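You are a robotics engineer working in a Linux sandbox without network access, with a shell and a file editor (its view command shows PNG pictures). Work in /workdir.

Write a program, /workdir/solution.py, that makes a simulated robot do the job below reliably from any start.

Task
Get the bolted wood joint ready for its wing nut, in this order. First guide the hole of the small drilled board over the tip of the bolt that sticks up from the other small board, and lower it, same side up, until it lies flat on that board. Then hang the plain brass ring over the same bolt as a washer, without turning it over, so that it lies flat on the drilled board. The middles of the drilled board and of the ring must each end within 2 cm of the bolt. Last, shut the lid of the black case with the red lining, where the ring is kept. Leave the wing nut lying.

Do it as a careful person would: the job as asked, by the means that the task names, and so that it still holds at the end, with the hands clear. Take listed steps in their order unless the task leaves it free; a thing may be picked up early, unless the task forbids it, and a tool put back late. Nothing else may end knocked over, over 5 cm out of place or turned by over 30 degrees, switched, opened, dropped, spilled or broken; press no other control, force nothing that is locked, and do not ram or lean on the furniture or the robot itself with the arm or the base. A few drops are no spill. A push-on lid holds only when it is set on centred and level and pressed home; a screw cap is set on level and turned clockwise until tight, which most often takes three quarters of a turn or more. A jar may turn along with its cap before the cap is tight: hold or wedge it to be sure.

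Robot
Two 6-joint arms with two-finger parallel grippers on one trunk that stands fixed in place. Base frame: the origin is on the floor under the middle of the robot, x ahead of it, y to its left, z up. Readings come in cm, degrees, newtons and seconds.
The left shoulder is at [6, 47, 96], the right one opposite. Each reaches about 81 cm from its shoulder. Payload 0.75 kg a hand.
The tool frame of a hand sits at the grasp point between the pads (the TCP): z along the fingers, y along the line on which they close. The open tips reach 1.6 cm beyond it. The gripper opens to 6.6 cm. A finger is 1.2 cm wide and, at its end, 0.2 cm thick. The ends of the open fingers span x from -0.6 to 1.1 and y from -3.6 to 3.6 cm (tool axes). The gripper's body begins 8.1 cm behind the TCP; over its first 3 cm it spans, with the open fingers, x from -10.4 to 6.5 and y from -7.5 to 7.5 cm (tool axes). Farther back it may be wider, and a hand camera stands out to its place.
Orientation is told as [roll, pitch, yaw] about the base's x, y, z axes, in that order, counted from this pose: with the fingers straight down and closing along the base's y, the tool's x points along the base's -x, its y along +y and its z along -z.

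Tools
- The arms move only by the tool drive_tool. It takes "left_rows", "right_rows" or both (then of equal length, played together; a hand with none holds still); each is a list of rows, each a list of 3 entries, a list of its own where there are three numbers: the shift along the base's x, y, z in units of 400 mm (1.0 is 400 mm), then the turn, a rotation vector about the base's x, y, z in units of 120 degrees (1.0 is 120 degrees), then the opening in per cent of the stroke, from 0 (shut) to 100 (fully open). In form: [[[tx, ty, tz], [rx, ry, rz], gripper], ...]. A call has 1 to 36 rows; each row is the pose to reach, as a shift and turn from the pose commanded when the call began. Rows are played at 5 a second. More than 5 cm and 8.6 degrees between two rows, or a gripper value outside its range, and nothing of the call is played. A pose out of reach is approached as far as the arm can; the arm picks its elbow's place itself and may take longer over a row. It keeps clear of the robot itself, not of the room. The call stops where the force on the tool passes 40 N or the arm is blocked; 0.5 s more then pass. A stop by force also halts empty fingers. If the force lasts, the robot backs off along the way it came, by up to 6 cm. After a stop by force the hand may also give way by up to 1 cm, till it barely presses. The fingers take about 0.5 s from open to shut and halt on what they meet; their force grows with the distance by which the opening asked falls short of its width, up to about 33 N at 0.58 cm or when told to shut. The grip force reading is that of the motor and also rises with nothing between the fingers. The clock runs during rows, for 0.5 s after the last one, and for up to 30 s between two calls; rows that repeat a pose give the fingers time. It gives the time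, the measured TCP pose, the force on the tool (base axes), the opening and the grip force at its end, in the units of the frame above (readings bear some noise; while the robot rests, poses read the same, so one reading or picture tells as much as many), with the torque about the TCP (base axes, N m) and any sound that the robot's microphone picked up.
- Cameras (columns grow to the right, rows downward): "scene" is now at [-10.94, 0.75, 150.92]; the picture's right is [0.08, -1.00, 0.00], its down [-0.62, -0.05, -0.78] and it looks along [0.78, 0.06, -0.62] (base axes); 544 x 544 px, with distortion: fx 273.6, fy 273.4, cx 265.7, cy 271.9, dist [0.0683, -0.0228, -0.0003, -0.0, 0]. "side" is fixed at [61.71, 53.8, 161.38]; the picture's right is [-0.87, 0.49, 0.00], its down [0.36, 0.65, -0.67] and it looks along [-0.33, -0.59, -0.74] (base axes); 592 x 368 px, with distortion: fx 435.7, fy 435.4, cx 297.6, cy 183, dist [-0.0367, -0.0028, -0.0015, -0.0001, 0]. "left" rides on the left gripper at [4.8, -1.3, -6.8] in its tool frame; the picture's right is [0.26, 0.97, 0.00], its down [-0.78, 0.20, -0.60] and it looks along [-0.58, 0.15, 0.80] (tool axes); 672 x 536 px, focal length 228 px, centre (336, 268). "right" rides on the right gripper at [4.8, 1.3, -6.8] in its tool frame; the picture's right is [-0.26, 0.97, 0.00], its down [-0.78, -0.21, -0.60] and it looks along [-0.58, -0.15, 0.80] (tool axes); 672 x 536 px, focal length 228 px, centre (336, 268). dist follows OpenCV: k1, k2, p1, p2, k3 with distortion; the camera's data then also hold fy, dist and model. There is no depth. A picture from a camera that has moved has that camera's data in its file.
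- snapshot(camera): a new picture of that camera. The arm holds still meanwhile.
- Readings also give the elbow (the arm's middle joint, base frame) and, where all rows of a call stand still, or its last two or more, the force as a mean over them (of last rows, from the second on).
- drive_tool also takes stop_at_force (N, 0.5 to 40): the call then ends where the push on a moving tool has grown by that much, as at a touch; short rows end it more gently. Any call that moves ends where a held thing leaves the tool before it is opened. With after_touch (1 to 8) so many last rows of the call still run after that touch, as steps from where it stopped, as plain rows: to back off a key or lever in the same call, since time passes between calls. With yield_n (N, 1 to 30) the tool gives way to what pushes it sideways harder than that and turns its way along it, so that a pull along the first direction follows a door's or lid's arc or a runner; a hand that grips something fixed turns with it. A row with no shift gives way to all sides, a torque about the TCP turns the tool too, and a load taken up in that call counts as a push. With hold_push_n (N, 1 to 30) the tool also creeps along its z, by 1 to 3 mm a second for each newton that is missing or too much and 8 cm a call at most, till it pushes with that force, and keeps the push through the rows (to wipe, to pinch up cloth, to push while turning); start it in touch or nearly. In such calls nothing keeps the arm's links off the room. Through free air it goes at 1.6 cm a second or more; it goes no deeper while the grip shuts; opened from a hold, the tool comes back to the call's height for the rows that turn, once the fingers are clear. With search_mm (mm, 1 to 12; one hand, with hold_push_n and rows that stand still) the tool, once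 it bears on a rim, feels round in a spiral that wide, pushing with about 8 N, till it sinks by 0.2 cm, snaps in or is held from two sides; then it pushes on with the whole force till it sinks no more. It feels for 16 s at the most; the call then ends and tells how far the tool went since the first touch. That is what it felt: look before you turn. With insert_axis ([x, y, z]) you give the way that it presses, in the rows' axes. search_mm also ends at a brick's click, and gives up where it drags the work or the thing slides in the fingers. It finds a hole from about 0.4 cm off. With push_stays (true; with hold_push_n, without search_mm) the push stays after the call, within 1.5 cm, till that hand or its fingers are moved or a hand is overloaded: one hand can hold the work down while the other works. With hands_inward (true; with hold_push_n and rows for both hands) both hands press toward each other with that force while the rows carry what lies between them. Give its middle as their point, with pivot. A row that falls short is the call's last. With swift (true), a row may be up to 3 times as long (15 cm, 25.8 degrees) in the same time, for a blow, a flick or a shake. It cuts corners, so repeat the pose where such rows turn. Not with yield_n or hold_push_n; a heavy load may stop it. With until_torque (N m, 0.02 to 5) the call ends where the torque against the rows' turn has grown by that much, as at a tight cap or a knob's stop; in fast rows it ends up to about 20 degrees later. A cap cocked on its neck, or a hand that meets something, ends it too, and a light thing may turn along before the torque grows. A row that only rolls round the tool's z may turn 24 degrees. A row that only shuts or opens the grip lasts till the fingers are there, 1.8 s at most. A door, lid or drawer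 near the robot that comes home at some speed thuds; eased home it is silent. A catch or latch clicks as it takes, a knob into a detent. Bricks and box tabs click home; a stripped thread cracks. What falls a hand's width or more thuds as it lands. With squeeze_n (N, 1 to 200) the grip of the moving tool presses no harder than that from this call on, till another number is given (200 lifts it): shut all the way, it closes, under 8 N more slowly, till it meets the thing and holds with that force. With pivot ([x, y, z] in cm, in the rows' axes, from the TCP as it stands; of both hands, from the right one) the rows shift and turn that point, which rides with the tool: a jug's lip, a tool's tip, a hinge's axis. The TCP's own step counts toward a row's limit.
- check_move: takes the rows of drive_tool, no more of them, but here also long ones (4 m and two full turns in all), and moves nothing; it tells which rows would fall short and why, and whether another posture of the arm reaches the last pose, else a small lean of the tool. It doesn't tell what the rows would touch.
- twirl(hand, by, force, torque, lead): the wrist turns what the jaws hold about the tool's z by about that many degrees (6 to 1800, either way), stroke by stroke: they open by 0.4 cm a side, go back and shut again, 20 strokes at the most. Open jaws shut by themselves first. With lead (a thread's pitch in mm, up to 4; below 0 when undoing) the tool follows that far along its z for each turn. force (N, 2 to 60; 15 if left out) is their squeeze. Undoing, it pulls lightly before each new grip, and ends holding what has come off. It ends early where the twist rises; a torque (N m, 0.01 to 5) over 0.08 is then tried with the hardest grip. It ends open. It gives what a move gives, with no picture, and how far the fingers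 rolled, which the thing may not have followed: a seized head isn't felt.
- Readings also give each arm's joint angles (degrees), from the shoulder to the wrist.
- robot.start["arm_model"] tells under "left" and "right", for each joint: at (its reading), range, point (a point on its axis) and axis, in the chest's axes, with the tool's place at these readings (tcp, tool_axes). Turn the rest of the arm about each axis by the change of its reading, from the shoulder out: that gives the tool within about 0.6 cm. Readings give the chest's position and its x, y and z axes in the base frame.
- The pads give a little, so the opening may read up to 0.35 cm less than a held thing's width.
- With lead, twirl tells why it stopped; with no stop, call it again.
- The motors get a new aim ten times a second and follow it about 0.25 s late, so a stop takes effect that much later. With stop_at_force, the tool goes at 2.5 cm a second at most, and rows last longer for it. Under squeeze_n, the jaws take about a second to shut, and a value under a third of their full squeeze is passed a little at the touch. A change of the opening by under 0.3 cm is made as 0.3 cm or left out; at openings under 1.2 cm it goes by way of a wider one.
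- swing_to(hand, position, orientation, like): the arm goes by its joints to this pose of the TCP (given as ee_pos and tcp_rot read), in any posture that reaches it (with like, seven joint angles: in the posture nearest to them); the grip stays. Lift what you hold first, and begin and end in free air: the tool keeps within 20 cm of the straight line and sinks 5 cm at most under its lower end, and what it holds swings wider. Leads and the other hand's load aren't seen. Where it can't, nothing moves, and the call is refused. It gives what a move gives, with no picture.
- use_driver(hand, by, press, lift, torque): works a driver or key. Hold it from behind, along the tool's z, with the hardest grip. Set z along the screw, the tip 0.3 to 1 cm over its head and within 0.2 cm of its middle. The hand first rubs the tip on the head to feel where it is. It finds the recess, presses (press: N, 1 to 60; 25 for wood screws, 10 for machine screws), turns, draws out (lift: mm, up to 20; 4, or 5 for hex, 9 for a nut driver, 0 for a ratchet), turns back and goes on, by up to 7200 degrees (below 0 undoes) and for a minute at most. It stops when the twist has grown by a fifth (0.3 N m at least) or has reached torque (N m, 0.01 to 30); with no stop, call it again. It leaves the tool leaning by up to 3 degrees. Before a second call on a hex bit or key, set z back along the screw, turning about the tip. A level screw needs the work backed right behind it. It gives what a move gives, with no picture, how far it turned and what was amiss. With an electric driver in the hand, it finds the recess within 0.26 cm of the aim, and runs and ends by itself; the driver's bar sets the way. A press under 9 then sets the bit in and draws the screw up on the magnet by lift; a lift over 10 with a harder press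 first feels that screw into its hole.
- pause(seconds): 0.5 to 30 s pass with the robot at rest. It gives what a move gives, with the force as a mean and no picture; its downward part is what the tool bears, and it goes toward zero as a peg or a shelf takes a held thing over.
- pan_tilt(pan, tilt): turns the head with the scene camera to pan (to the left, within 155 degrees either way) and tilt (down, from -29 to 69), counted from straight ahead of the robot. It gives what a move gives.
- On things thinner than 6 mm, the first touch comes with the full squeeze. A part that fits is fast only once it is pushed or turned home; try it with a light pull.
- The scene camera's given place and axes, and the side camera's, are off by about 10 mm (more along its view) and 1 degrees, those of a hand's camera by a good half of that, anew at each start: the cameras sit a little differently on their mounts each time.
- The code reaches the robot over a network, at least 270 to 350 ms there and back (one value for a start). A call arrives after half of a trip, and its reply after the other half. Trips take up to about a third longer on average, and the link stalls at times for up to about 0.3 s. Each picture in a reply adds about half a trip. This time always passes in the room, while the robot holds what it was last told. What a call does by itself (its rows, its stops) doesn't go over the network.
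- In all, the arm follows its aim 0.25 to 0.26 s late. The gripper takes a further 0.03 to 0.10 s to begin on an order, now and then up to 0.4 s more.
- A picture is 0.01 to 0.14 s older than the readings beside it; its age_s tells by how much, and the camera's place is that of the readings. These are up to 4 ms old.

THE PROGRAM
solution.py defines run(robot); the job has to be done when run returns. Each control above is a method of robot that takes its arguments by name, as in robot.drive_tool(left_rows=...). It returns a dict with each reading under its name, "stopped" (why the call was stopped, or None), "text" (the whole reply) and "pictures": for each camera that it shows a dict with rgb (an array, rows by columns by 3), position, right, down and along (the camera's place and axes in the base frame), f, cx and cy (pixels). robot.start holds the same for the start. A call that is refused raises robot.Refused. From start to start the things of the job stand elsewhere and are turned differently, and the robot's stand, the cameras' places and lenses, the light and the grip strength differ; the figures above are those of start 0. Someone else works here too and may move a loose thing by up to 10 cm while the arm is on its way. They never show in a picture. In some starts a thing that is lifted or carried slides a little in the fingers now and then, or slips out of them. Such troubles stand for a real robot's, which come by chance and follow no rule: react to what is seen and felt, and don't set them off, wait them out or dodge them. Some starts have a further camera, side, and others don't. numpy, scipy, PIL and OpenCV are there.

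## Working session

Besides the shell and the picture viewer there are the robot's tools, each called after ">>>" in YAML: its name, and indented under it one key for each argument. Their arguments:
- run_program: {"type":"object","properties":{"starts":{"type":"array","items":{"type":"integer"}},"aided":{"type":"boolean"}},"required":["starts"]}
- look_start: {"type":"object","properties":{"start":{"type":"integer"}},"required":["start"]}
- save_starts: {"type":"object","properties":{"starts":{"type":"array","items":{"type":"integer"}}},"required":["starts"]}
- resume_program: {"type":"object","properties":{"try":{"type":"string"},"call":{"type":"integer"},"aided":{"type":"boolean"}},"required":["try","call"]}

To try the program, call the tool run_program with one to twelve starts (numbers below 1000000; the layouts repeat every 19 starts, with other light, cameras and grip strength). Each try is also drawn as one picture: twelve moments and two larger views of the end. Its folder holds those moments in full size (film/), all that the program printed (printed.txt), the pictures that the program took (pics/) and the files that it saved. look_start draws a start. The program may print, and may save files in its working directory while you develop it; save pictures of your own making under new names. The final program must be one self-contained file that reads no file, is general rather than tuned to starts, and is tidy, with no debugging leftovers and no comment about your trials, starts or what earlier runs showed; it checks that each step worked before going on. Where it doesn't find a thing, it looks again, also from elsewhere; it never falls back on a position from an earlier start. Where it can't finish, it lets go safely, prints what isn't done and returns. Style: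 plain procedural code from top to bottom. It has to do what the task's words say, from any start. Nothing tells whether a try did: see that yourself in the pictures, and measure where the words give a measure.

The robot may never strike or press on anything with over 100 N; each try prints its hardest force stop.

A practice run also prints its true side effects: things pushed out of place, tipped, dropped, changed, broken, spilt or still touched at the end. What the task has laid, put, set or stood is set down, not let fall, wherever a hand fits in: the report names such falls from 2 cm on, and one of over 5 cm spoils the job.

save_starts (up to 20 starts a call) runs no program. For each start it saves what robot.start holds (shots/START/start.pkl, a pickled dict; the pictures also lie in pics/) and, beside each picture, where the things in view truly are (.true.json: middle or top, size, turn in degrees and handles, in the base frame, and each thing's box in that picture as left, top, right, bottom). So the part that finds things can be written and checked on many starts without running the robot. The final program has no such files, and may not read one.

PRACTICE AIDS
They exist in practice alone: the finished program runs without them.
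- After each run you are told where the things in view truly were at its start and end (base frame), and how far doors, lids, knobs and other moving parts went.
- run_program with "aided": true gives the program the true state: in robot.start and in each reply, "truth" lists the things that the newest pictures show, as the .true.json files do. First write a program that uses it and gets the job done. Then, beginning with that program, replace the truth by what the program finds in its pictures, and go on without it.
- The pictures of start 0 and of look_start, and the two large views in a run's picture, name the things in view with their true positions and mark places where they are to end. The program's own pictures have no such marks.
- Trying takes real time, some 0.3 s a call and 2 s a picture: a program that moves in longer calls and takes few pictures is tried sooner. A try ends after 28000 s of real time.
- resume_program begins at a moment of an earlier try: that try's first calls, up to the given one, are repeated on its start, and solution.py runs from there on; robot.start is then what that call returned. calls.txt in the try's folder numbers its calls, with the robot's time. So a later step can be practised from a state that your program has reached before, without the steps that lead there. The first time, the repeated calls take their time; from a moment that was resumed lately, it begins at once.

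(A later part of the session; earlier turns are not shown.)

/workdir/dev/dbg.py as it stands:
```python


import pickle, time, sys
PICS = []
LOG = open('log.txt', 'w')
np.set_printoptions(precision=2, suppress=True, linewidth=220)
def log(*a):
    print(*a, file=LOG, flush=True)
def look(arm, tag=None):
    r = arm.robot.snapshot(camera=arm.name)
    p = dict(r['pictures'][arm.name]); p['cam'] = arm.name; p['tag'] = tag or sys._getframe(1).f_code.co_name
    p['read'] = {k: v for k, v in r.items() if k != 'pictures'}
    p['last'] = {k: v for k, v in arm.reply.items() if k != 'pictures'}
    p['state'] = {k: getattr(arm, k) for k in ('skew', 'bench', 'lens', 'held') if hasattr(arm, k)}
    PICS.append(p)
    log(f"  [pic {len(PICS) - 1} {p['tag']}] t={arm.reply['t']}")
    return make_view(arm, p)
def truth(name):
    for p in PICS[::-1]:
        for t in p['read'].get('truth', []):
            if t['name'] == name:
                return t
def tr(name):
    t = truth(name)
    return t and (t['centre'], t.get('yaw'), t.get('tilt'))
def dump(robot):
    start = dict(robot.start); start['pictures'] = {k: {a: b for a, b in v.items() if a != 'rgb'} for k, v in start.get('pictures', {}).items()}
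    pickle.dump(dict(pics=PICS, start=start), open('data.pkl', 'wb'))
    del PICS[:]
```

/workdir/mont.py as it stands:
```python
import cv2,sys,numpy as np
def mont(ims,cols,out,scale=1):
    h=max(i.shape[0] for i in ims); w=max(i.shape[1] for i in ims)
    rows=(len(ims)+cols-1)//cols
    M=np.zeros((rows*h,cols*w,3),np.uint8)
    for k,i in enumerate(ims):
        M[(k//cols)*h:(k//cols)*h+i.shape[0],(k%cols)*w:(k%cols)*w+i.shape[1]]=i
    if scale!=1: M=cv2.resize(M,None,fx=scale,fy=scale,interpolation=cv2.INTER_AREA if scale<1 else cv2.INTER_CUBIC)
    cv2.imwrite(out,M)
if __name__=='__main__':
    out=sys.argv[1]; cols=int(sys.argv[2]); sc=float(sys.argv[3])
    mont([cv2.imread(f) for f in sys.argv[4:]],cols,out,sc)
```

```bash
cd /workdir && ls && ls dev && cat build.sh && cat dev/p1_motion.py
```

```text
build.sh
dev
mont.py
pics
runs
shots
solution.py
start0
summ.py
v
zoom.py
an1.py
an2.py
an3.py
ba.py
dbg.py
exp1.py
exp2.py
exp3.py
exp4.py
exp5.py
exp6.py
fing.py
lib0.py
off.py
p1_motion.py
p2_vision.py
p3_things.py
show.py
t1.py
t2.py
t3.py
t4.py
t5.py
t6.py
t7.py
t8.py
t9.py
vis0.py
#!/bin/bash
# build.sh expN : development build
cd /workdir; cat dev/p[0-9]_*.py dev/dbg.py dev/$1.py > solution.py
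from types import SimpleNamespace

import cv2
import numpy as np
from scipy.ndimage import gaussian_filter1d
from scipy.optimize import least_squares
from scipy.spatial.transform import Rotation

UP = np.array([0.0, 0.0, 1.0])
FINGERS_DOWN = np.diag([-1.0, 1.0, -1.0])
JOINTS = [0, 1, 3, 4, 5, 6]
PLAY = np.array([0.14, 1.22, 0.44, 0.1, 0.16, 0.12])   # degrees by which friction holds each joint back


class Trouble(Exception):
    """A step cannot be finished."""


# ---------------------------------------------------------------- geometry

def turn(vector):
    return Rotation.from_rotvec(vector, degrees=True).as_matrix()


def turn_between(start, end):
    return Rotation.from_matrix(end @ start.T).as_rotvec(degrees=True)


def level(heading):
    return np.array([np.cos(np.radians(heading)), np.sin(np.radians(heading)), 0.0])


def bearing(vector):
    return np.degrees(np.arctan2(vector[1], vector[0]))


def length(vector):
    return np.linalg.norm(vector, axis=-1)


def attitude(heading, lean, spin=0.0):
    """Tool axes with the fingers leaning toward heading; a spin of 180 puts the camera on top."""
    return turn(UP * heading) @ turn([0, -lean, 0]) @ FINGERS_DOWN @ turn(UP * spin)


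# ---------------------------------------------------------------- arms

def make_arm(robot, name):
    model = robot.start["arm_model"][name]
    chest, axes = np.array(robot.start["chest position"]), np.array(robot.start["chest axes"])
    arm = SimpleNamespace(
        robot=robot, name=name, grip=100, slack=np.zeros(6), skew=np.eye(3), bench=80.0,
        zero=np.array(model["at"])[JOINTS], limits=np.array(model["range"])[JOINTS],
        points=np.array(model["point"])[JOINTS] @ axes + chest, axes=np.array(model["axis"])[JOINTS] @ axes,
        tcp=np.array(model["tcp"]) @ axes + chest,
        tool=Rotation.from_matrix((np.array(model["tool_axes"]) @ axes).T).as_matrix())
    arm.shoulder = arm.points[1]
    take_readings(arm, robot.start)
    camera = camera_pose(robot.start["pictures"][name])
    arm.eye = arm.lens = pose((camera.at - arm.p) @ arm.R, arm.R.T @ camera.axes)
    return arm


def forward(arm, q):
    """Tool position, tool axes and Jacobian at the joint angles q."""
    R, shift, axes, points = np.eye(3), np.zeros(3), [], []
    for axis, point, step in zip(arm.axes, arm.points, turn(arm.axes * (q - arm.zero)[:, None])):
        axes.append(R @ axis)
        points.append(R @ point + shift)
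        shift = shift + R @ (point - step @ point)
        R = R @ step
    p = R @ arm.tcp + shift
    return p, R @ arm.tool, np.vstack([np.radians(np.cross(axes, p - np.array(points))).T, np.transpose(axes)])


def inverse(arm, p, R, q):
    """Joint angles near q for a tool pose, or None where it is out of reach."""
    for _ in range(40):
        at, axes, jacobian = forward(arm, q)
        error = np.r_[p - at, turn_between(axes, R)]
        if length(error) < 0.002:
            return q if np.all((q > arm.limits[:, 0]) & (q < arm.limits[:, 1])) else None
        step = np.linalg.solve(jacobian.T @ jacobian + 1e-5 * np.eye(6), jacobian.T @ error)
        q = q + step * min(1.0, 15 / np.abs(step).max())
    return None


def take_readings(arm, reply):
    arm.reply = reply
    arm.p = np.array(reply[arm.name + "_ee_pos"], float)
    read = Rotation.from_euler("xyz", reply[arm.name + "_tcp_rot"], degrees=True).as_matrix() @ FINGERS_DOWN
    q = np.array(reply[arm.name + "_joint angles"], float)[JOINTS]
    finer = inverse(arm, arm.p, read, q)
    arm.q = q if finer is None or np.abs(finer - q).max() > 1 else finer
    arm.R = arm.skew @ read
    arm.opening = reply[arm.name + "_opening"]


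def play(arm, commands, **options):
    """Drives through a list of joint commands; tells whether all of them were played."""
    here = arm.q + arm.slack
    for first in range(0, len(commands), 36):
        p0, R0, _ = forward(arm, here)
        rows = []
        for here in commands[first:first + 36]:
            p, R, _ = forward(arm, here)
            rows.append([((p - p0) / 40).tolist(), (turn_between(R0, R) / 120).tolist(), float(arm.grip)])
        take_readings(arm, arm.robot.drive_tool(**{arm.name + "_rows": rows}, **options))
        if arm.reply["stopped"]:
            arm.slack = np.zeros(6)
            return False
    return True


def line(arm, p, R, step):
    """Joint angles along the straight way to a pose."""
    p0, R0, _ = forward(arm, arm.q)
    swing = turn_between(R0, arm.skew.T @ R)
    count = int(np.ceil(max(length(p - p0) / step, length(swing) / (2.2 * step), 1)))
    path = [arm.q]
    for share in np.arange(1, count + 1) / count:
        path.append(inverse(arm, p0 + share * (p - p0), turn(share * swing) @ R0, path[-1]))
        if path[-1] is None:
            raise Trouble(f"the {arm.name} arm does not reach {np.round(p, 1).tolist()}")
    return path


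def go(arm, p=None, R=None, step=2.0, rest=0, **options):
    """Moves straight to a pose, leading each joint by its play; tells whether it went unhindered."""
    path = line(arm, arm.p if p is None else np.array(p, float), arm.R if R is None else R, step)
    slack, commands = arm.slack, []
    for before, q in zip(path, path[1:]):
        slack = np.clip(slack + 12 * (q - before), -PLAY, PLAY)
        commands.append(q + slack)
    done = play(arm, commands + commands[-1:] * rest, **options)
    if done:
        arm.slack = slack
    return done


def grip(arm, opening, **options):
    arm.grip = opening
    play(arm, [arm.q + arm.slack] * 4, **options)
```

```bash
cd /workdir && cat dev/p2_vision.py
```

```text
# ---------------------------------------------------------------- pictures

def pose(at, axes):
    return SimpleNamespace(at=np.array(at, float), axes=np.array(axes, float))


def camera_pose(picture):
    axes = np.transpose([picture["right"], picture["down"], picture["along"]])
    return pose(picture["position"], Rotation.from_matrix(axes).as_matrix())


def look(arm):
    return make_view(arm, arm.robot.snapshot(camera=arm.name)["pictures"][arm.name])


def hide(view, points):
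    """Marks what lies behind the hull of these points as not in view."""
    hull = cv2.convexHull(project(view, points).round().astype(np.int32))
    cv2.fillConvexPoly(view.open, hull, np.nan)
    cv2.polylines(view.open, [hull], True, np.nan, 5)


def make_view(arm, picture):
    """A hand camera's picture with its corrected pose, the hand's pose and the colour maps."""
    given = camera_pose(picture)
    tool = given.axes @ arm.eye.axes.T
    hand = pose(given.at - tool @ arm.eye.at, arm.skew @ tool)
    view = pose(hand.at + hand.axes @ arm.lens.at, hand.axes @ arm.lens.axes)
    view.picture, view.hand = picture, hand
    view.f, view.centre = picture["f"], np.array([picture["cx"], picture["cy"]]) - 0.5
    view.rgb = np.asarray(picture["rgb"], np.float32)
    red, green, blue = np.moveaxis(cv2.GaussianBlur(view.rgb, (0, 0), 1.0) + 3, -1, 0)
    view.wood = (red > 55) & (green > 0.48 * red) & (green < 0.88 * red) & (blue < 0.76 * green) & (blue > 0.3 * green)
    view.lining = (red > 25) & (green < 0.46 * red) & (blue > 0.85 * green)
    gold = np.log(green / red) + 0.5 * np.log(green / blue)
    view.gold = np.clip(gold - (np.median(gold[view.wood]) if view.wood.any() else -0.1), -0.1, 0.4) * (red > 40)
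    view.crimson = np.maximum(view.rgb @ np.float32([1, -2, 1]), 0) + 8
    view.pale = np.maximum(view.rgb @ np.float32([-0.42, 1, 0.2]), 0) + 4
    view.steel = 100 * blue / red
    view.open = np.ones(red.shape, np.float32)
    for side in (-1, 1):
        hide(view, hand.at + finger_corners(side, arm.opening, 7.0) @ hand.axes.T)
    return view


def project(view, points):
    seen = (points - view.at) @ view.axes
    return view.f * seen[..., :2] / np.maximum(seen[..., 2:], 0.1) + view.centre


def on_plane(view, pixels, height):
    flat = (np.asarray(pixels, float) - view.centre) / view.f
    rays = flat @ view.axes[:, :2].T + view.axes[:, 2]
    return view.at + rays * (height - view.at[2]) / np.minimum(rays[..., 2:], -1e-3)


def sample(image, pixels):
    """Picture values at pixels; not a number outside the picture."""
    grid = pixels.astype(np.float32).reshape(len(pixels), -1, 2)
    values = cv2.remap(np.asarray(image, np.float32), grid, None, cv2.INTER_LINEAR, borderValue=(np.nan,) * 3)
    return values.reshape(pixels.shape[:-1] + image.shape[2:])


def from_above(view, image, middle, heading, size, cell):
    """The picture as a square map of the level plane through middle, its columns running along heading."""
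    steps = np.arange(-size / 2, size / 2 + cell / 2, cell)
    places = middle + steps[None, :, None] * level(heading) + steps[:, None, None] * level(heading + 90)
    return sample(image, project(view, places)), places


# ---------------------------------------------------------------- outlines

def straight(start, end, outward, count):
    """An edge as rows of a point, half a step along the edge and the outward direction."""
    start, half = np.array(start, float), (np.array(end, float) - start) / (2 * count)
    return np.array([[start + (2 * i + 1) * half, half, outward] for i in range(count)])


def circle(radius, height, count):
    out = np.array([level(angle) for angle in np.arange(count) * 360 / count])
    return np.stack([radius * out + height * UP, np.cross(UP, out) * radius * 2 / count, out], 1)


def rectangle(long, wide, height=0.0):
    a, b = long / 2, wide / 2
    sides = [straight([0.4 - a, s * b, height], [a - 0.4, s * b, height], [0, s, 0], 12) for s in (-1, 1)]
    ends = [straight([s * a, 0.4 - b, height], [s * a, b - 0.4, height], [s, 0, 0], 6) for s in (-1, 1)]
    return np.vstack(sides + ends)


def finger_corners(side, opening, back):
    """Tool coordinates of a fingertip's upper and lower corner and of its two outline edges farther back."""
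    upper, lower = np.array([0.76, side * opening / 2, 1.6]), np.array([-0.26, side * opening / 2, 1.6])
    return np.array([upper + back * np.array([0.206, side * 0.435, -1]), upper, lower,
                     lower + back * np.array([-0.335, side * 0.087, -1])])


def find_edges(view, image, inside, outline, reach):
    """Where the image falls off across an outline: pixels, normals, and which of them are found and in view."""
    pixels = project(view, outline[:, 0])
    along = project(view, outline[:, 0] + outline[:, 1]) - pixels
    across = along[:, ::-1] * [-1, 1] / np.maximum(length(along), 1e-6)[:, None]
    across *= np.sign(np.sum((project(view, outline[:, 0] + 0.1 * outline[:, 2]) - pixels) * across, 1))[:, None]
    offsets = np.arange(-reach - 3.5, reach + 3.6, 0.5)
    lines = pixels[:, None] + offsets[:, None] * across[:, None]
    profile = sample(image, lines[:, :, None] + np.linspace(-1, 1, 7)[:, None] * along[:, None, None]).mean(2)
    fall = np.nan_to_num(-6 * gaussian_filter1d(profile, 1.8, order=1, truncate=3))
    allowed = sample(inside, lines - 2.5 * across[:, None]) > 0.5
    best = (fall * allowed * np.exp(-0.5 * (offsets / reach) ** 2))[:, 7:-7].argmax(1) + 7
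    rows = np.arange(len(pixels))
    before, peak, after = (fall[rows, best + k] for k in (-1, 0, 1))
    shift = offsets[best] + 0.25 * np.clip((before - after) / np.minimum(before - 2 * peak + after, -1e-6), -2, 2)
    found = allowed[rows, best] & (peak > 0.07 * np.nan_to_num(profile[rows, best - 4]))
    shown = np.isfinite(profile[:, len(offsets) // 2 - 5:len(offsets) // 2 + 6]).all(1)
    return pixels + shift[:, None] * across, across, found & shown, shown


def fit(view, guess, parts, give, reaches=(8, 5, 3, 2)):
    """Moves a pose, within give (cm, degrees), till its outlines lie on edges; parts(eye) lists the outlines."""
    def placed(x):
        return pose(guess.at + x[:3], turn(x[3:]) @ guess.axes)

    def misfit(x, points, pixels, across):
        thing = placed(x)
        return np.r_[np.sum((project(view, thing.at + points @ thing.axes.T) - pixels) * across, 1), 0.5 * x / give]

    x = np.zeros(6)
    for reach in reaches:
        thing, columns = placed(x), []
        for number, (image, inside, outline) in enumerate(parts((view.at - thing.at) @ thing.axes)):
            world = outline @ thing.axes.T + [thing.at, 0 * UP, 0 * UP]
            columns.append((outline[:, 0], *find_edges(view, image, inside, world, reach), [number] * len(outline)))
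        points, pixels, across, found, shown, part = (np.concatenate(column) for column in zip(*columns))
        for _ in range(4):
            error = misfit(x, points, pixels, across)
            slope = np.transpose([misfit(x + step, points, pixels, across) - error for step in 1e-4 * np.eye(6)]) / 1e-4
            weight = np.r_[found / (1 + (error[:-6] / (0.25 * reach)) ** 2), np.ones(6)]
            x = x - np.linalg.solve(slope.T * weight @ slope, slope.T @ (weight * error))
    thing = placed(x)
    agrees = found & (np.abs(misfit(x, points, pixels, across)[:-6]) < 1.3)
    thing.shown = [shown[part == k].mean() for k in np.unique(part)]
    thing.match = [agrees[part == k].sum() / max(shown[part == k].sum(), 1) for k in np.unique(part)]
    thing.spread = 0.5 * np.sqrt(np.diag(np.linalg.inv(slope.T * weight @ slope)))
    thing.dbg = pixels, agrees, found  # DEV
    return thing


def find_lens(arm, views):
    """Measures how the camera really sits on the hand from the outlines of the open fingers."""
    view = views[-1]
    red = np.max([cv2.GaussianBlur(each.rgb[..., 0], (0, 0), 0.6) for each in views], 0)
    dark = 280 - red
    edges = []
    for side in (-1, 1):
        a, b, c, d = finger_corners(side, arm.opening, 3.0)
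        edges += [straight(a, b, [1, 0, 0.5], 9), straight(b, c, [0, -side, 0], 4), straight(c, d, [0, -side, 0], 9)]
    outline = np.vstack(edges)
    steps = np.arange(-2.4, 2.41, 0.15)
    shifts = np.stack(np.meshgrid(steps, steps, steps[::2]), -1).reshape(-1, 1, 3)
    within, beyond = (sample(dark, project(view, view.hand.at + (shifts + points) @ view.hand.axes.T))
                      for points in (outline[:, 0] - 0.17 * outline[:, 2], outline[:, 0] + 0.17 * outline[:, 2]))
    best = shifts[np.nan_to_num(np.clip(within - beyond, -40, 40)).sum(1).argmax(), 0]
    hand = fit(view, pose(view.hand.at + view.hand.axes @ best, view.hand.axes), lambda eye: [(dark, red < 95, outline)],
               [1, 1, 1, 0.3, 0.3, 0.3])
    arm.lens = pose((view.at - hand.at) @ hand.axes, hand.axes.T @ view.axes)
    return hand


def track_grain(first, second, height):
    """Pixels of the same spots of wood grain in two views."""
    middle = np.r_[on_plane(first, first.centre - [0, 90], height)[:2], height]
    cell, maps, masks = (first.at[2] - height) / first.f, [], []
    for view in (first, second):
        grey = np.log(view.rgb.sum(2) + 10)
        grain = np.dstack([grey - cv2.GaussianBlur(grey, (0, 0), 4), view.wood, view.open])
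        flat, places = from_above(view, grain, middle, 0, 400 * cell, cell)
        maps.append(np.clip(128 + 900 * np.nan_to_num(flat[..., 0]), 0, 255).astype(np.uint8))
        masks.append(cv2.erode(np.uint8(flat[..., 1] * flat[..., 2] > 0.5), np.ones((17, 17))))
    spots = cv2.goodFeaturesToTrack(maps[0], 400, 0.01, 8, mask=masks[0] & masks[1], blockSize=9)
    if spots is None:
        return np.zeros((2, 0, 2))
    moved = cv2.calcOpticalFlowPyrLK(maps[0], maps[1], spots, None, winSize=(19, 19), maxLevel=2)[0]
    back = cv2.calcOpticalFlowPyrLK(maps[1], maps[0], moved, None, winSize=(19, 19), maxLevel=2)[0]
    sure = length(back - spots)[:, 0] < 0.4
    return np.array([project(view, places[0, 0] + cell * np.c_[each[sure, 0], np.zeros(sure.sum())])
                     for view, each in ((first, spots), (second, moved))])


def find_skew(arm, views):
    """Measures how the hand is really turned, and the bench's height, from how the grain shifts between views."""
    pairs = [(a, b, *track_grain(a, b, arm.bench)) for a, b in zip(views, views[1:] + views[:1])]

    def misfit(x):
        errors = [0.2 * x[:4], x[4:] * np.tile([8, 8, 8, 3, 3, 3], len(pairs))]
        for (a, b, here, there), wobble in zip(pairs, x[4:].reshape(-1, 6)):
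            a = SimpleNamespace(at=a.at, axes=turn(x[:3]) @ a.axes, f=a.f, centre=a.centre)
            b = SimpleNamespace(at=b.at + wobble[:3], axes=turn(x[:3] + wobble[3:]) @ b.axes, f=b.f, centre=b.centre)
            errors.append((project(b, on_plane(a, here, arm.bench + x[3])) - there).ravel())
        return np.concatenate(errors)

    x = np.zeros(4 + 6 * len(pairs))
    for scale in (6.0, 2.0, 0.7, 0.3):
        x = least_squares(misfit, x, loss="cauchy", f_scale=scale, max_nfev=25).x
    arm.skew, arm.bench = turn(x[:3]) @ arm.skew, arm.bench + x[3]
    arm.R = turn(x[:3]) @ arm.R
    return np.sum(np.abs(misfit(x)[len(x):]) < 0.5) // 2, len(misfit(x)) // 2
```

```bash
cd /workdir && cat dev/p3_things.py && cat dev/dbg.py && cat dev/exp5.py && cat dev/off.py && cat dev/show.py
```

```text
# ---------------------------------------------------------------- the things of the job

DRILLED_LENGTH, BOLTED_LENGTH, BOARD_WIDTH, BOARD_THICKNESS = 14.0, 16.0, 5.0, 1.9
HOLE_RADIUS, BOLT_RADIUS, BOLT_HEIGHT = 0.5, 0.4, 4.3
RING_RADIUS, RING_BORE, RING_THICKNESS = 2.76, 2.0, 1.1
CASE_LENGTH, CASE_WIDTH, CASE_HEIGHT = 19.8, 14.8, 5.0   # measured over the lining
LYING = [1.5, 1.5, 1.0, 0.7, 0.7, 5]   # how far the first guess of a level thing's pose may be off


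def rectangle_guesses(view, image, inside, long, wide, height, count=5):
    """The poses at which a bright rectangle stands out best on the level plane at this height."""
    cell = 0.25
    a, b = round(long / 2 / cell), round(wide / 2 / cell)
    middle = np.r_[on_plane(view, view.centre - [0, 90], height)[:2], height]
    size = np.clip(2.6 * (view.at[2] - height), 2.5 * long, 64)
    maps = np.dstack([np.log(cv2.GaussianBlur(image, (0, 0), 0.8)), inside, inside]) * view.open[..., None]
    found = []
    for heading in range(0, 180, 4):
        flat, places = from_above(view, maps, middle, heading, size, cell)
        score = -1.5 * cv2.blur(np.nan_to_num(1 - flat[..., 1]), (2 * a - 3, 2 * b - 3))
        for axis, reach, box, weight in ((0, b, (2 * a, 1), 0.3), (1, a, (1, 2 * b), 0.2)):
            for side in (-1, 1):
                within, beyond = np.roll(flat, side, axis), np.roll(flat, -2 * side, axis)
                step = np.nan_to_num(np.clip((within[..., 0] - beyond[..., 0]) / 0.25, -1, 1) * within[..., 1])
                score += weight * np.roll(cv2.blur(step, box), -side * reach, axis)
        peaks = (score == cv2.dilate(score, np.ones((9, 9)))) & (score > 0.3)
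        found += [(value, heading, place) for value, place in zip(score[peaks], places[peaks])]
    guesses = []
    for _, heading, place in sorted(found, key=lambda each: -each[0]):
        if all(length(place - other.at) > 1.2 for other in guesses):
            guesses.append(pose(place, turn(UP * heading)))
    return guesses[:count]


def board_guesses(view, long, height):
    return rectangle_guesses(view, view.pale, view.wood, long, BOARD_WIDTH, height)


def board_outline(long, eye):
    """The top edges of a board, or the bottom edge where a side faces the eye."""
    outline = rectangle(long, BOARD_WIDTH)
    facing = np.sum((eye - outline[:, 0]) * outline[:, 2], 1) > 0
    lower = outline[facing] - [BOARD_THICKNESS * UP, 0 * UP, 0 * UP]
    return outline, lower


def bolt_outline(eye):
    """The far rim of the bolt's tip and the two sides of its shank."""
    rim = circle(BOLT_RADIUS, BOLT_HEIGHT, 16)
    aside = level(bearing(eye) + 90)
    parts = [rim[np.sum((eye - rim[:, 0]) * rim[:, 2], 1) < 0]]
    if length(eye[:2]) > 1.5:
        parts += [straight(s * BOLT_RADIUS * aside, s * BOLT_RADIUS * aside + BOLT_HEIGHT * UP, s * aside, 5) for s in (-1, 1)]
    return np.vstack(parts)


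def fit_drilled(view, guess, give=LYING, reaches=(8, 5, 3, 2)):
    pale, dark = view.pale * view.open, (300 - view.rgb[..., 0]) * view.open
    return fit(view, guess, lambda eye: [(pale, view.wood, board_outline(DRILLED_LENGTH, eye)[0]),
                                         (dark, dark > 0, circle(HOLE_RADIUS, 0, 12))], give, reaches)


def fit_bolted(view, guess, give=LYING, reaches=(8, 5, 3, 2)):
    pale, steel = view.pale * view.open, view.steel * view.open
    return fit(view, guess, lambda eye: [(pale, view.wood, board_outline(BOLTED_LENGTH, eye)[0]),
                                         (steel, steel > 0, bolt_outline(eye))], give, reaches)


def ring_guess(view, height):
    """The pose at which a golden ring stands out best on the level plane at this height, with its score."""
    cell = 0.15
    middle = np.r_[on_plane(view, view.centre - [0, 90], height)[:2], height]
    flat, places = from_above(view, view.gold * view.open, middle, 0, np.clip(2.6 * (view.at[2] - height), 24, 64), cell)
    flat = np.clip(np.nan_to_num(flat), 0, 0.2) / 0.2
    radius = length(np.mgrid[-25:26, -25:26].T * cell)
    bands = [(radius > low) & (radius < high) for low, high in ((RING_BORE + 0.1, RING_RADIUS - 0.1), (1.0, 1.7), (3.1, 3.7))]
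    score = cv2.filter2D(flat, -1, sum(weight * band / band.sum() for weight, band in zip((1, -0.6, -0.6), bands)))
    guess = pose(places.reshape(-1, 3)[score.argmax()], np.eye(3))
    guess.score = score.max()
    return guess


def fit_ring(view, guess, image, give=(1.5, 1.5, 1.5, 0.7, 0.7, 0.01), reaches=(8, 5, 3, 2)):
    image = image * view.open
    return fit(view, guess, lambda eye: [(image, view.gold > 0.08, circle(RING_RADIUS, 0, 42))], give, reaches)


def case_guesses(view, height):
    return rectangle_guesses(view, cv2.blur(view.crimson * view.lining, (3, 3)) + 10, ~view.wood, CASE_LENGTH, CASE_WIDTH, height, 3)


def fit_case(view, guess, give=LYING, reaches=(10, 6, 3, 2)):
    crimson = view.crimson * view.open
    return fit(view, guess, lambda eye: [(crimson, crimson > 25, rectangle(CASE_LENGTH, CASE_WIDTH))], give, reaches)


import pickle, time, sys
PICS = []
LOG = open('log.txt', 'w')
np.set_printoptions(precision=2, suppress=True, linewidth=220)
def log(*a):
    print(*a, file=LOG, flush=True)
def look(arm, tag=None):
    r = arm.robot.snapshot(camera=arm.name)
    p = dict(r['pictures'][arm.name]); p['cam'] = arm.name; p['tag'] = tag or sys._getframe(1).f_code.co_name
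    p['read'] = {k: v for k, v in r.items() if k != 'pictures'}
    p['last'] = {k: v for k, v in arm.reply.items() if k != 'pictures'}
    p['state'] = {k: getattr(arm, k) for k in ('skew', 'bench', 'lens', 'held') if hasattr(arm, k)}
    PICS.append(p)
    log(f"  [pic {len(PICS) - 1} {p['tag']}] t={arm.reply['t']}")
    return make_view(arm, p)
def truth(name):
    for p in PICS[::-1]:
        for t in p['read'].get('truth', []):
            if t['name'] == name:
                return t
def tr(name):
    t = truth(name)
    return t and (t['centre'], t.get('yaw'), t.get('tilt'))
def dump(robot):
    start = dict(robot.start); start['pictures'] = {k: {a: b for a, b in v.items() if a != 'rgb'} for k, v in start.get('pictures', {}).items()}
    pickle.dump(dict(pics=PICS, start=start), open('data.pkl', 'wb'))
    del PICS[:]


def find(view, long, fitter, height, near=None):
    T=[fitter(view,g) for g in board_guesses(view,long,height)]
    T=[t for t in T if t.match[0]>.75 and t.shown[0]>.45 and t.match[1]>(.5 if long==14 else .25) and t.shown[1]>.7 and (near is None or length(t.at[:2]-near[:2])<3)]
    return T[0] if T else None
def move(L,p,R,view=None,**k):
    go(L,p,R,rest=1,**k)
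def run(robot):
    global LOG
    LOG=open('log.txt','w')
    L,Rt=make_arm(robot,'left'),make_arm(robot,'right')
    try:
        go(Rt,[22,-30,116],attitude(0,0))
        go(L,[34,14,110],attitude(0,10,90))
        R=attitude(0,30,180)
        go(L,[36,12,105],R)
        V=[]
        for p in ([38,14,100],[44,16,100],[42,20,100]):
            go(L,p,R,rest=1); V.append(look(L,'survey'))
        find_lens(L,V)
        for k in range(2): log(find_skew(L,[make_view(L,v.picture) for v in V]),turn_between(np.eye(3),L.skew),L.bench)
        c=np.array(tr('drilled board')[0])
        go(L,[c[0]-3,c[1]-1,93],R,rest=1); look(L); c=np.array(tr('drilled board')[0])
        go(L,[c[0]-3,c[1]-1,93],R,rest=1)
        b=find(look(L,'board'),14,fit_drilled,L.bench+1.9)
        for up in (5,2.2,0):
            h=(bearing(b.axes[:,0])+90)%180-90; R=attitude(h,30,180)
            aim=b.at-0.8*level(h)+up*UP
            go(L,aim,R,step=1 if up<3 else 2,rest=1); v=look(L,'down'); b=fit_drilled(v,b)
            log('board',b.at,np.array(b.match),np.degrees(b.axes[:2,2]),'hand',v.hand.at-aim,L.p-v.hand.at,turn_between(R,L.R),tr('drilled board'))
        grip(L,0); log('grip',L.opening,L.reply['left_grip_force'])
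        v=look(L,'grip'); b=fit_drilled(v,b,[1,1,1,3,3,3]); log('held',b.at-v.hand.at,np.array(b.match),np.degrees(b.axes[:2,2]),tr('drilled board'))
        held=pose((b.at-v.hand.at)@v.hand.axes,v.hand.axes.T@b.axes)
        def see(tag):
            v=look(L,tag); g=pose(v.hand.at+v.hand.axes@held.at,v.hand.axes@held.axes)
            b=fit_drilled(v,g,[1,1,1,3,3,3]); log(tag,b.at-g.at,np.array(b.match),np.degrees(b.axes[:2,2]),'F',L.reply['left_wrist_force'],L.reply['stopped'],tr('drilled board'),tr('board with bolt'))
            return v,b
        go(L,L.p+7.5*UP,step=1.5,rest=1); v,b=see('lift')
        c=np.array(tr('board with bolt')[0]); R=attitude(-10,30,180)
        go(L,np.r_[c[:2],L.bench+10.5]-1*level(-10),R,rest=1); v,b=see('aside')
        c=np.array(tr('board with bolt')[0])
        tip=b.at+(c+3.1*UP)-(np.array(tr('drilled board')[0])+.95*UP)
        go(L,L.p+(tip+3.4*UP-b.at),R,rest=1); v,b=see('hover')
        c=np.array(tr('board with bolt')[0])
        tip=b.at+(c+3.1*UP)-(np.array(tr('drilled board')[0])+.95*UP)
        go(L,L.p+(tip+3.4*UP-b.at),R,rest=1); v,b=see('hover')
        for d in ([0,0,.8],[0,0,.4],[.3,0,.4],[0,.3,.4],[0,-.3,.4],[0,0,.4]):
            go(L,L.p+(tip+1.9*UP+d-b.at),R,step=.5,rest=1); v,b=see('hover'); log('   off',b.at-tip-1.9*UP)
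        for k in range(2):
            go(L,L.p+(tip+1.9*UP+[0,0,.3]-b.at),R,step=.5,rest=1); v,b=see('hover'); log('   off',b.at-tip-1.9*UP)
        for d in (.5,.5,.5,1,1,1,.5):
            go(L,L.p-d*UP,R,step=.25,rest=1); v,b=see('in'); log('   off',b.at-tip-1.9*UP)
        grip(L,100); look(L,'open'); go(L,L.p+8*UP,R); look(L,'up'); log(tr('drilled board'),tr('board with bolt'))
    finally:
        dump(robot)
"""offline helpers"""
import pickle,sys,glob,cv2,numpy as np,types
sys.path[:0]=['/workdir','/workdir/dev']
from mont import mont
np.set_printoptions(precision=2,suppress=True,linewidth=220)
S=types.ModuleType('S')
exec(compile(''.join(open(f).read() for f in sorted(glob.glob('/workdir/dev/p[0-9]_*.py'))),'sol','exec'),S.__dict__)
def load(run):
    D=pickle.load(open(f'/workdir/runs/{run}/data.pkl','rb')); st=D['start']
    if 'pictures' not in st:
        st['pictures']=pickle.load(open(f"/workdir/shots/{run.split('start')[1]}/start.pkl",'rb'))['pictures']
    arm=S.make_arm(types.SimpleNamespace(start=st),'left')
    return arm,[p for p in D['pics'] if p['cam']=='left']
def view(arm,p):
    arm.opening=p['last']['left_opening']
    for k,v in p.get('state',{}).items(): setattr(arm,k,v)
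    return S.make_view(arm,p)
def truth(p,n):
    t=[t for t in p['read'].get('truth',[]) if t['name']==n]
    return (np.array(t[0]['centre']),t[0]['yaw']) if t else (None,None)
def draw(v,things,box=None,k=1,txt='',gamma=1):
    im=(255*(v.rgb[...,::-1]/255)**gamma).astype(np.uint8); x0=y0=0
    if box is not None:
        x0,y0,w,h=[int(a) for a in box]; im=cv2.warpAffine(im,np.float32([[1,0,-x0],[0,1,-y0]]),(w,h))
    im=cv2.resize(im,None,fx=k,fy=k,interpolation=cv2.INTER_CUBIC)
    for t in things:
        if t is None: continue
        for q,a,f in zip(*t.dbg):
            if np.all(np.abs(q)<5000): cv2.circle(im,tuple((((q-[x0,y0]+.5)*k-.5)*16).round().astype(int)),20,(0,255,0) if a else (0,255,255) if f else (0,0,255),-1,cv2.LINE_AA,4)
    cv2.putText(im,txt,(4,16),0,.5,(255,255,255),1)
    return im
RUNS=[r.split('/')[-1] for r in sorted(glob.glob('/workdir/runs/00[35]_*'))]
import pickle,sys,cv2,numpy as np
sys.path.insert(0,'/workdir')
from mont import mont
# show.py out cols scale run:idx,idx run:tag
out,cols,sc=sys.argv[1],int(sys.argv[2]),float(sys.argv[3])
ims=[]
for a in sys.argv[4:]:
    run,sel=a.split(':')
    D=pickle.load(open(f'/workdir/runs/{run}/data.pkl','rb'))['pics']
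    for s in sel.split(','):
        idx=range(len(D)) if s=='all' else [int(s)%len(D)] if s.lstrip('-').isdigit() else range(*map(int,s.split('..'))) if '..' in s else [i for i,p in enumerate(D) if p['tag']==s]
        for i in idx:
            if i>=len(D): continue
            im=np.ascontiguousarray(np.asarray(D[i]['rgb'])[...,::-1])
            cv2.putText(im,f"{run[4:]} {i} {D[i]['tag']}",(5,22),0,.7,(0,255,0),2)
            ims.append(im)
mont(ims,cols,out,sc)
```

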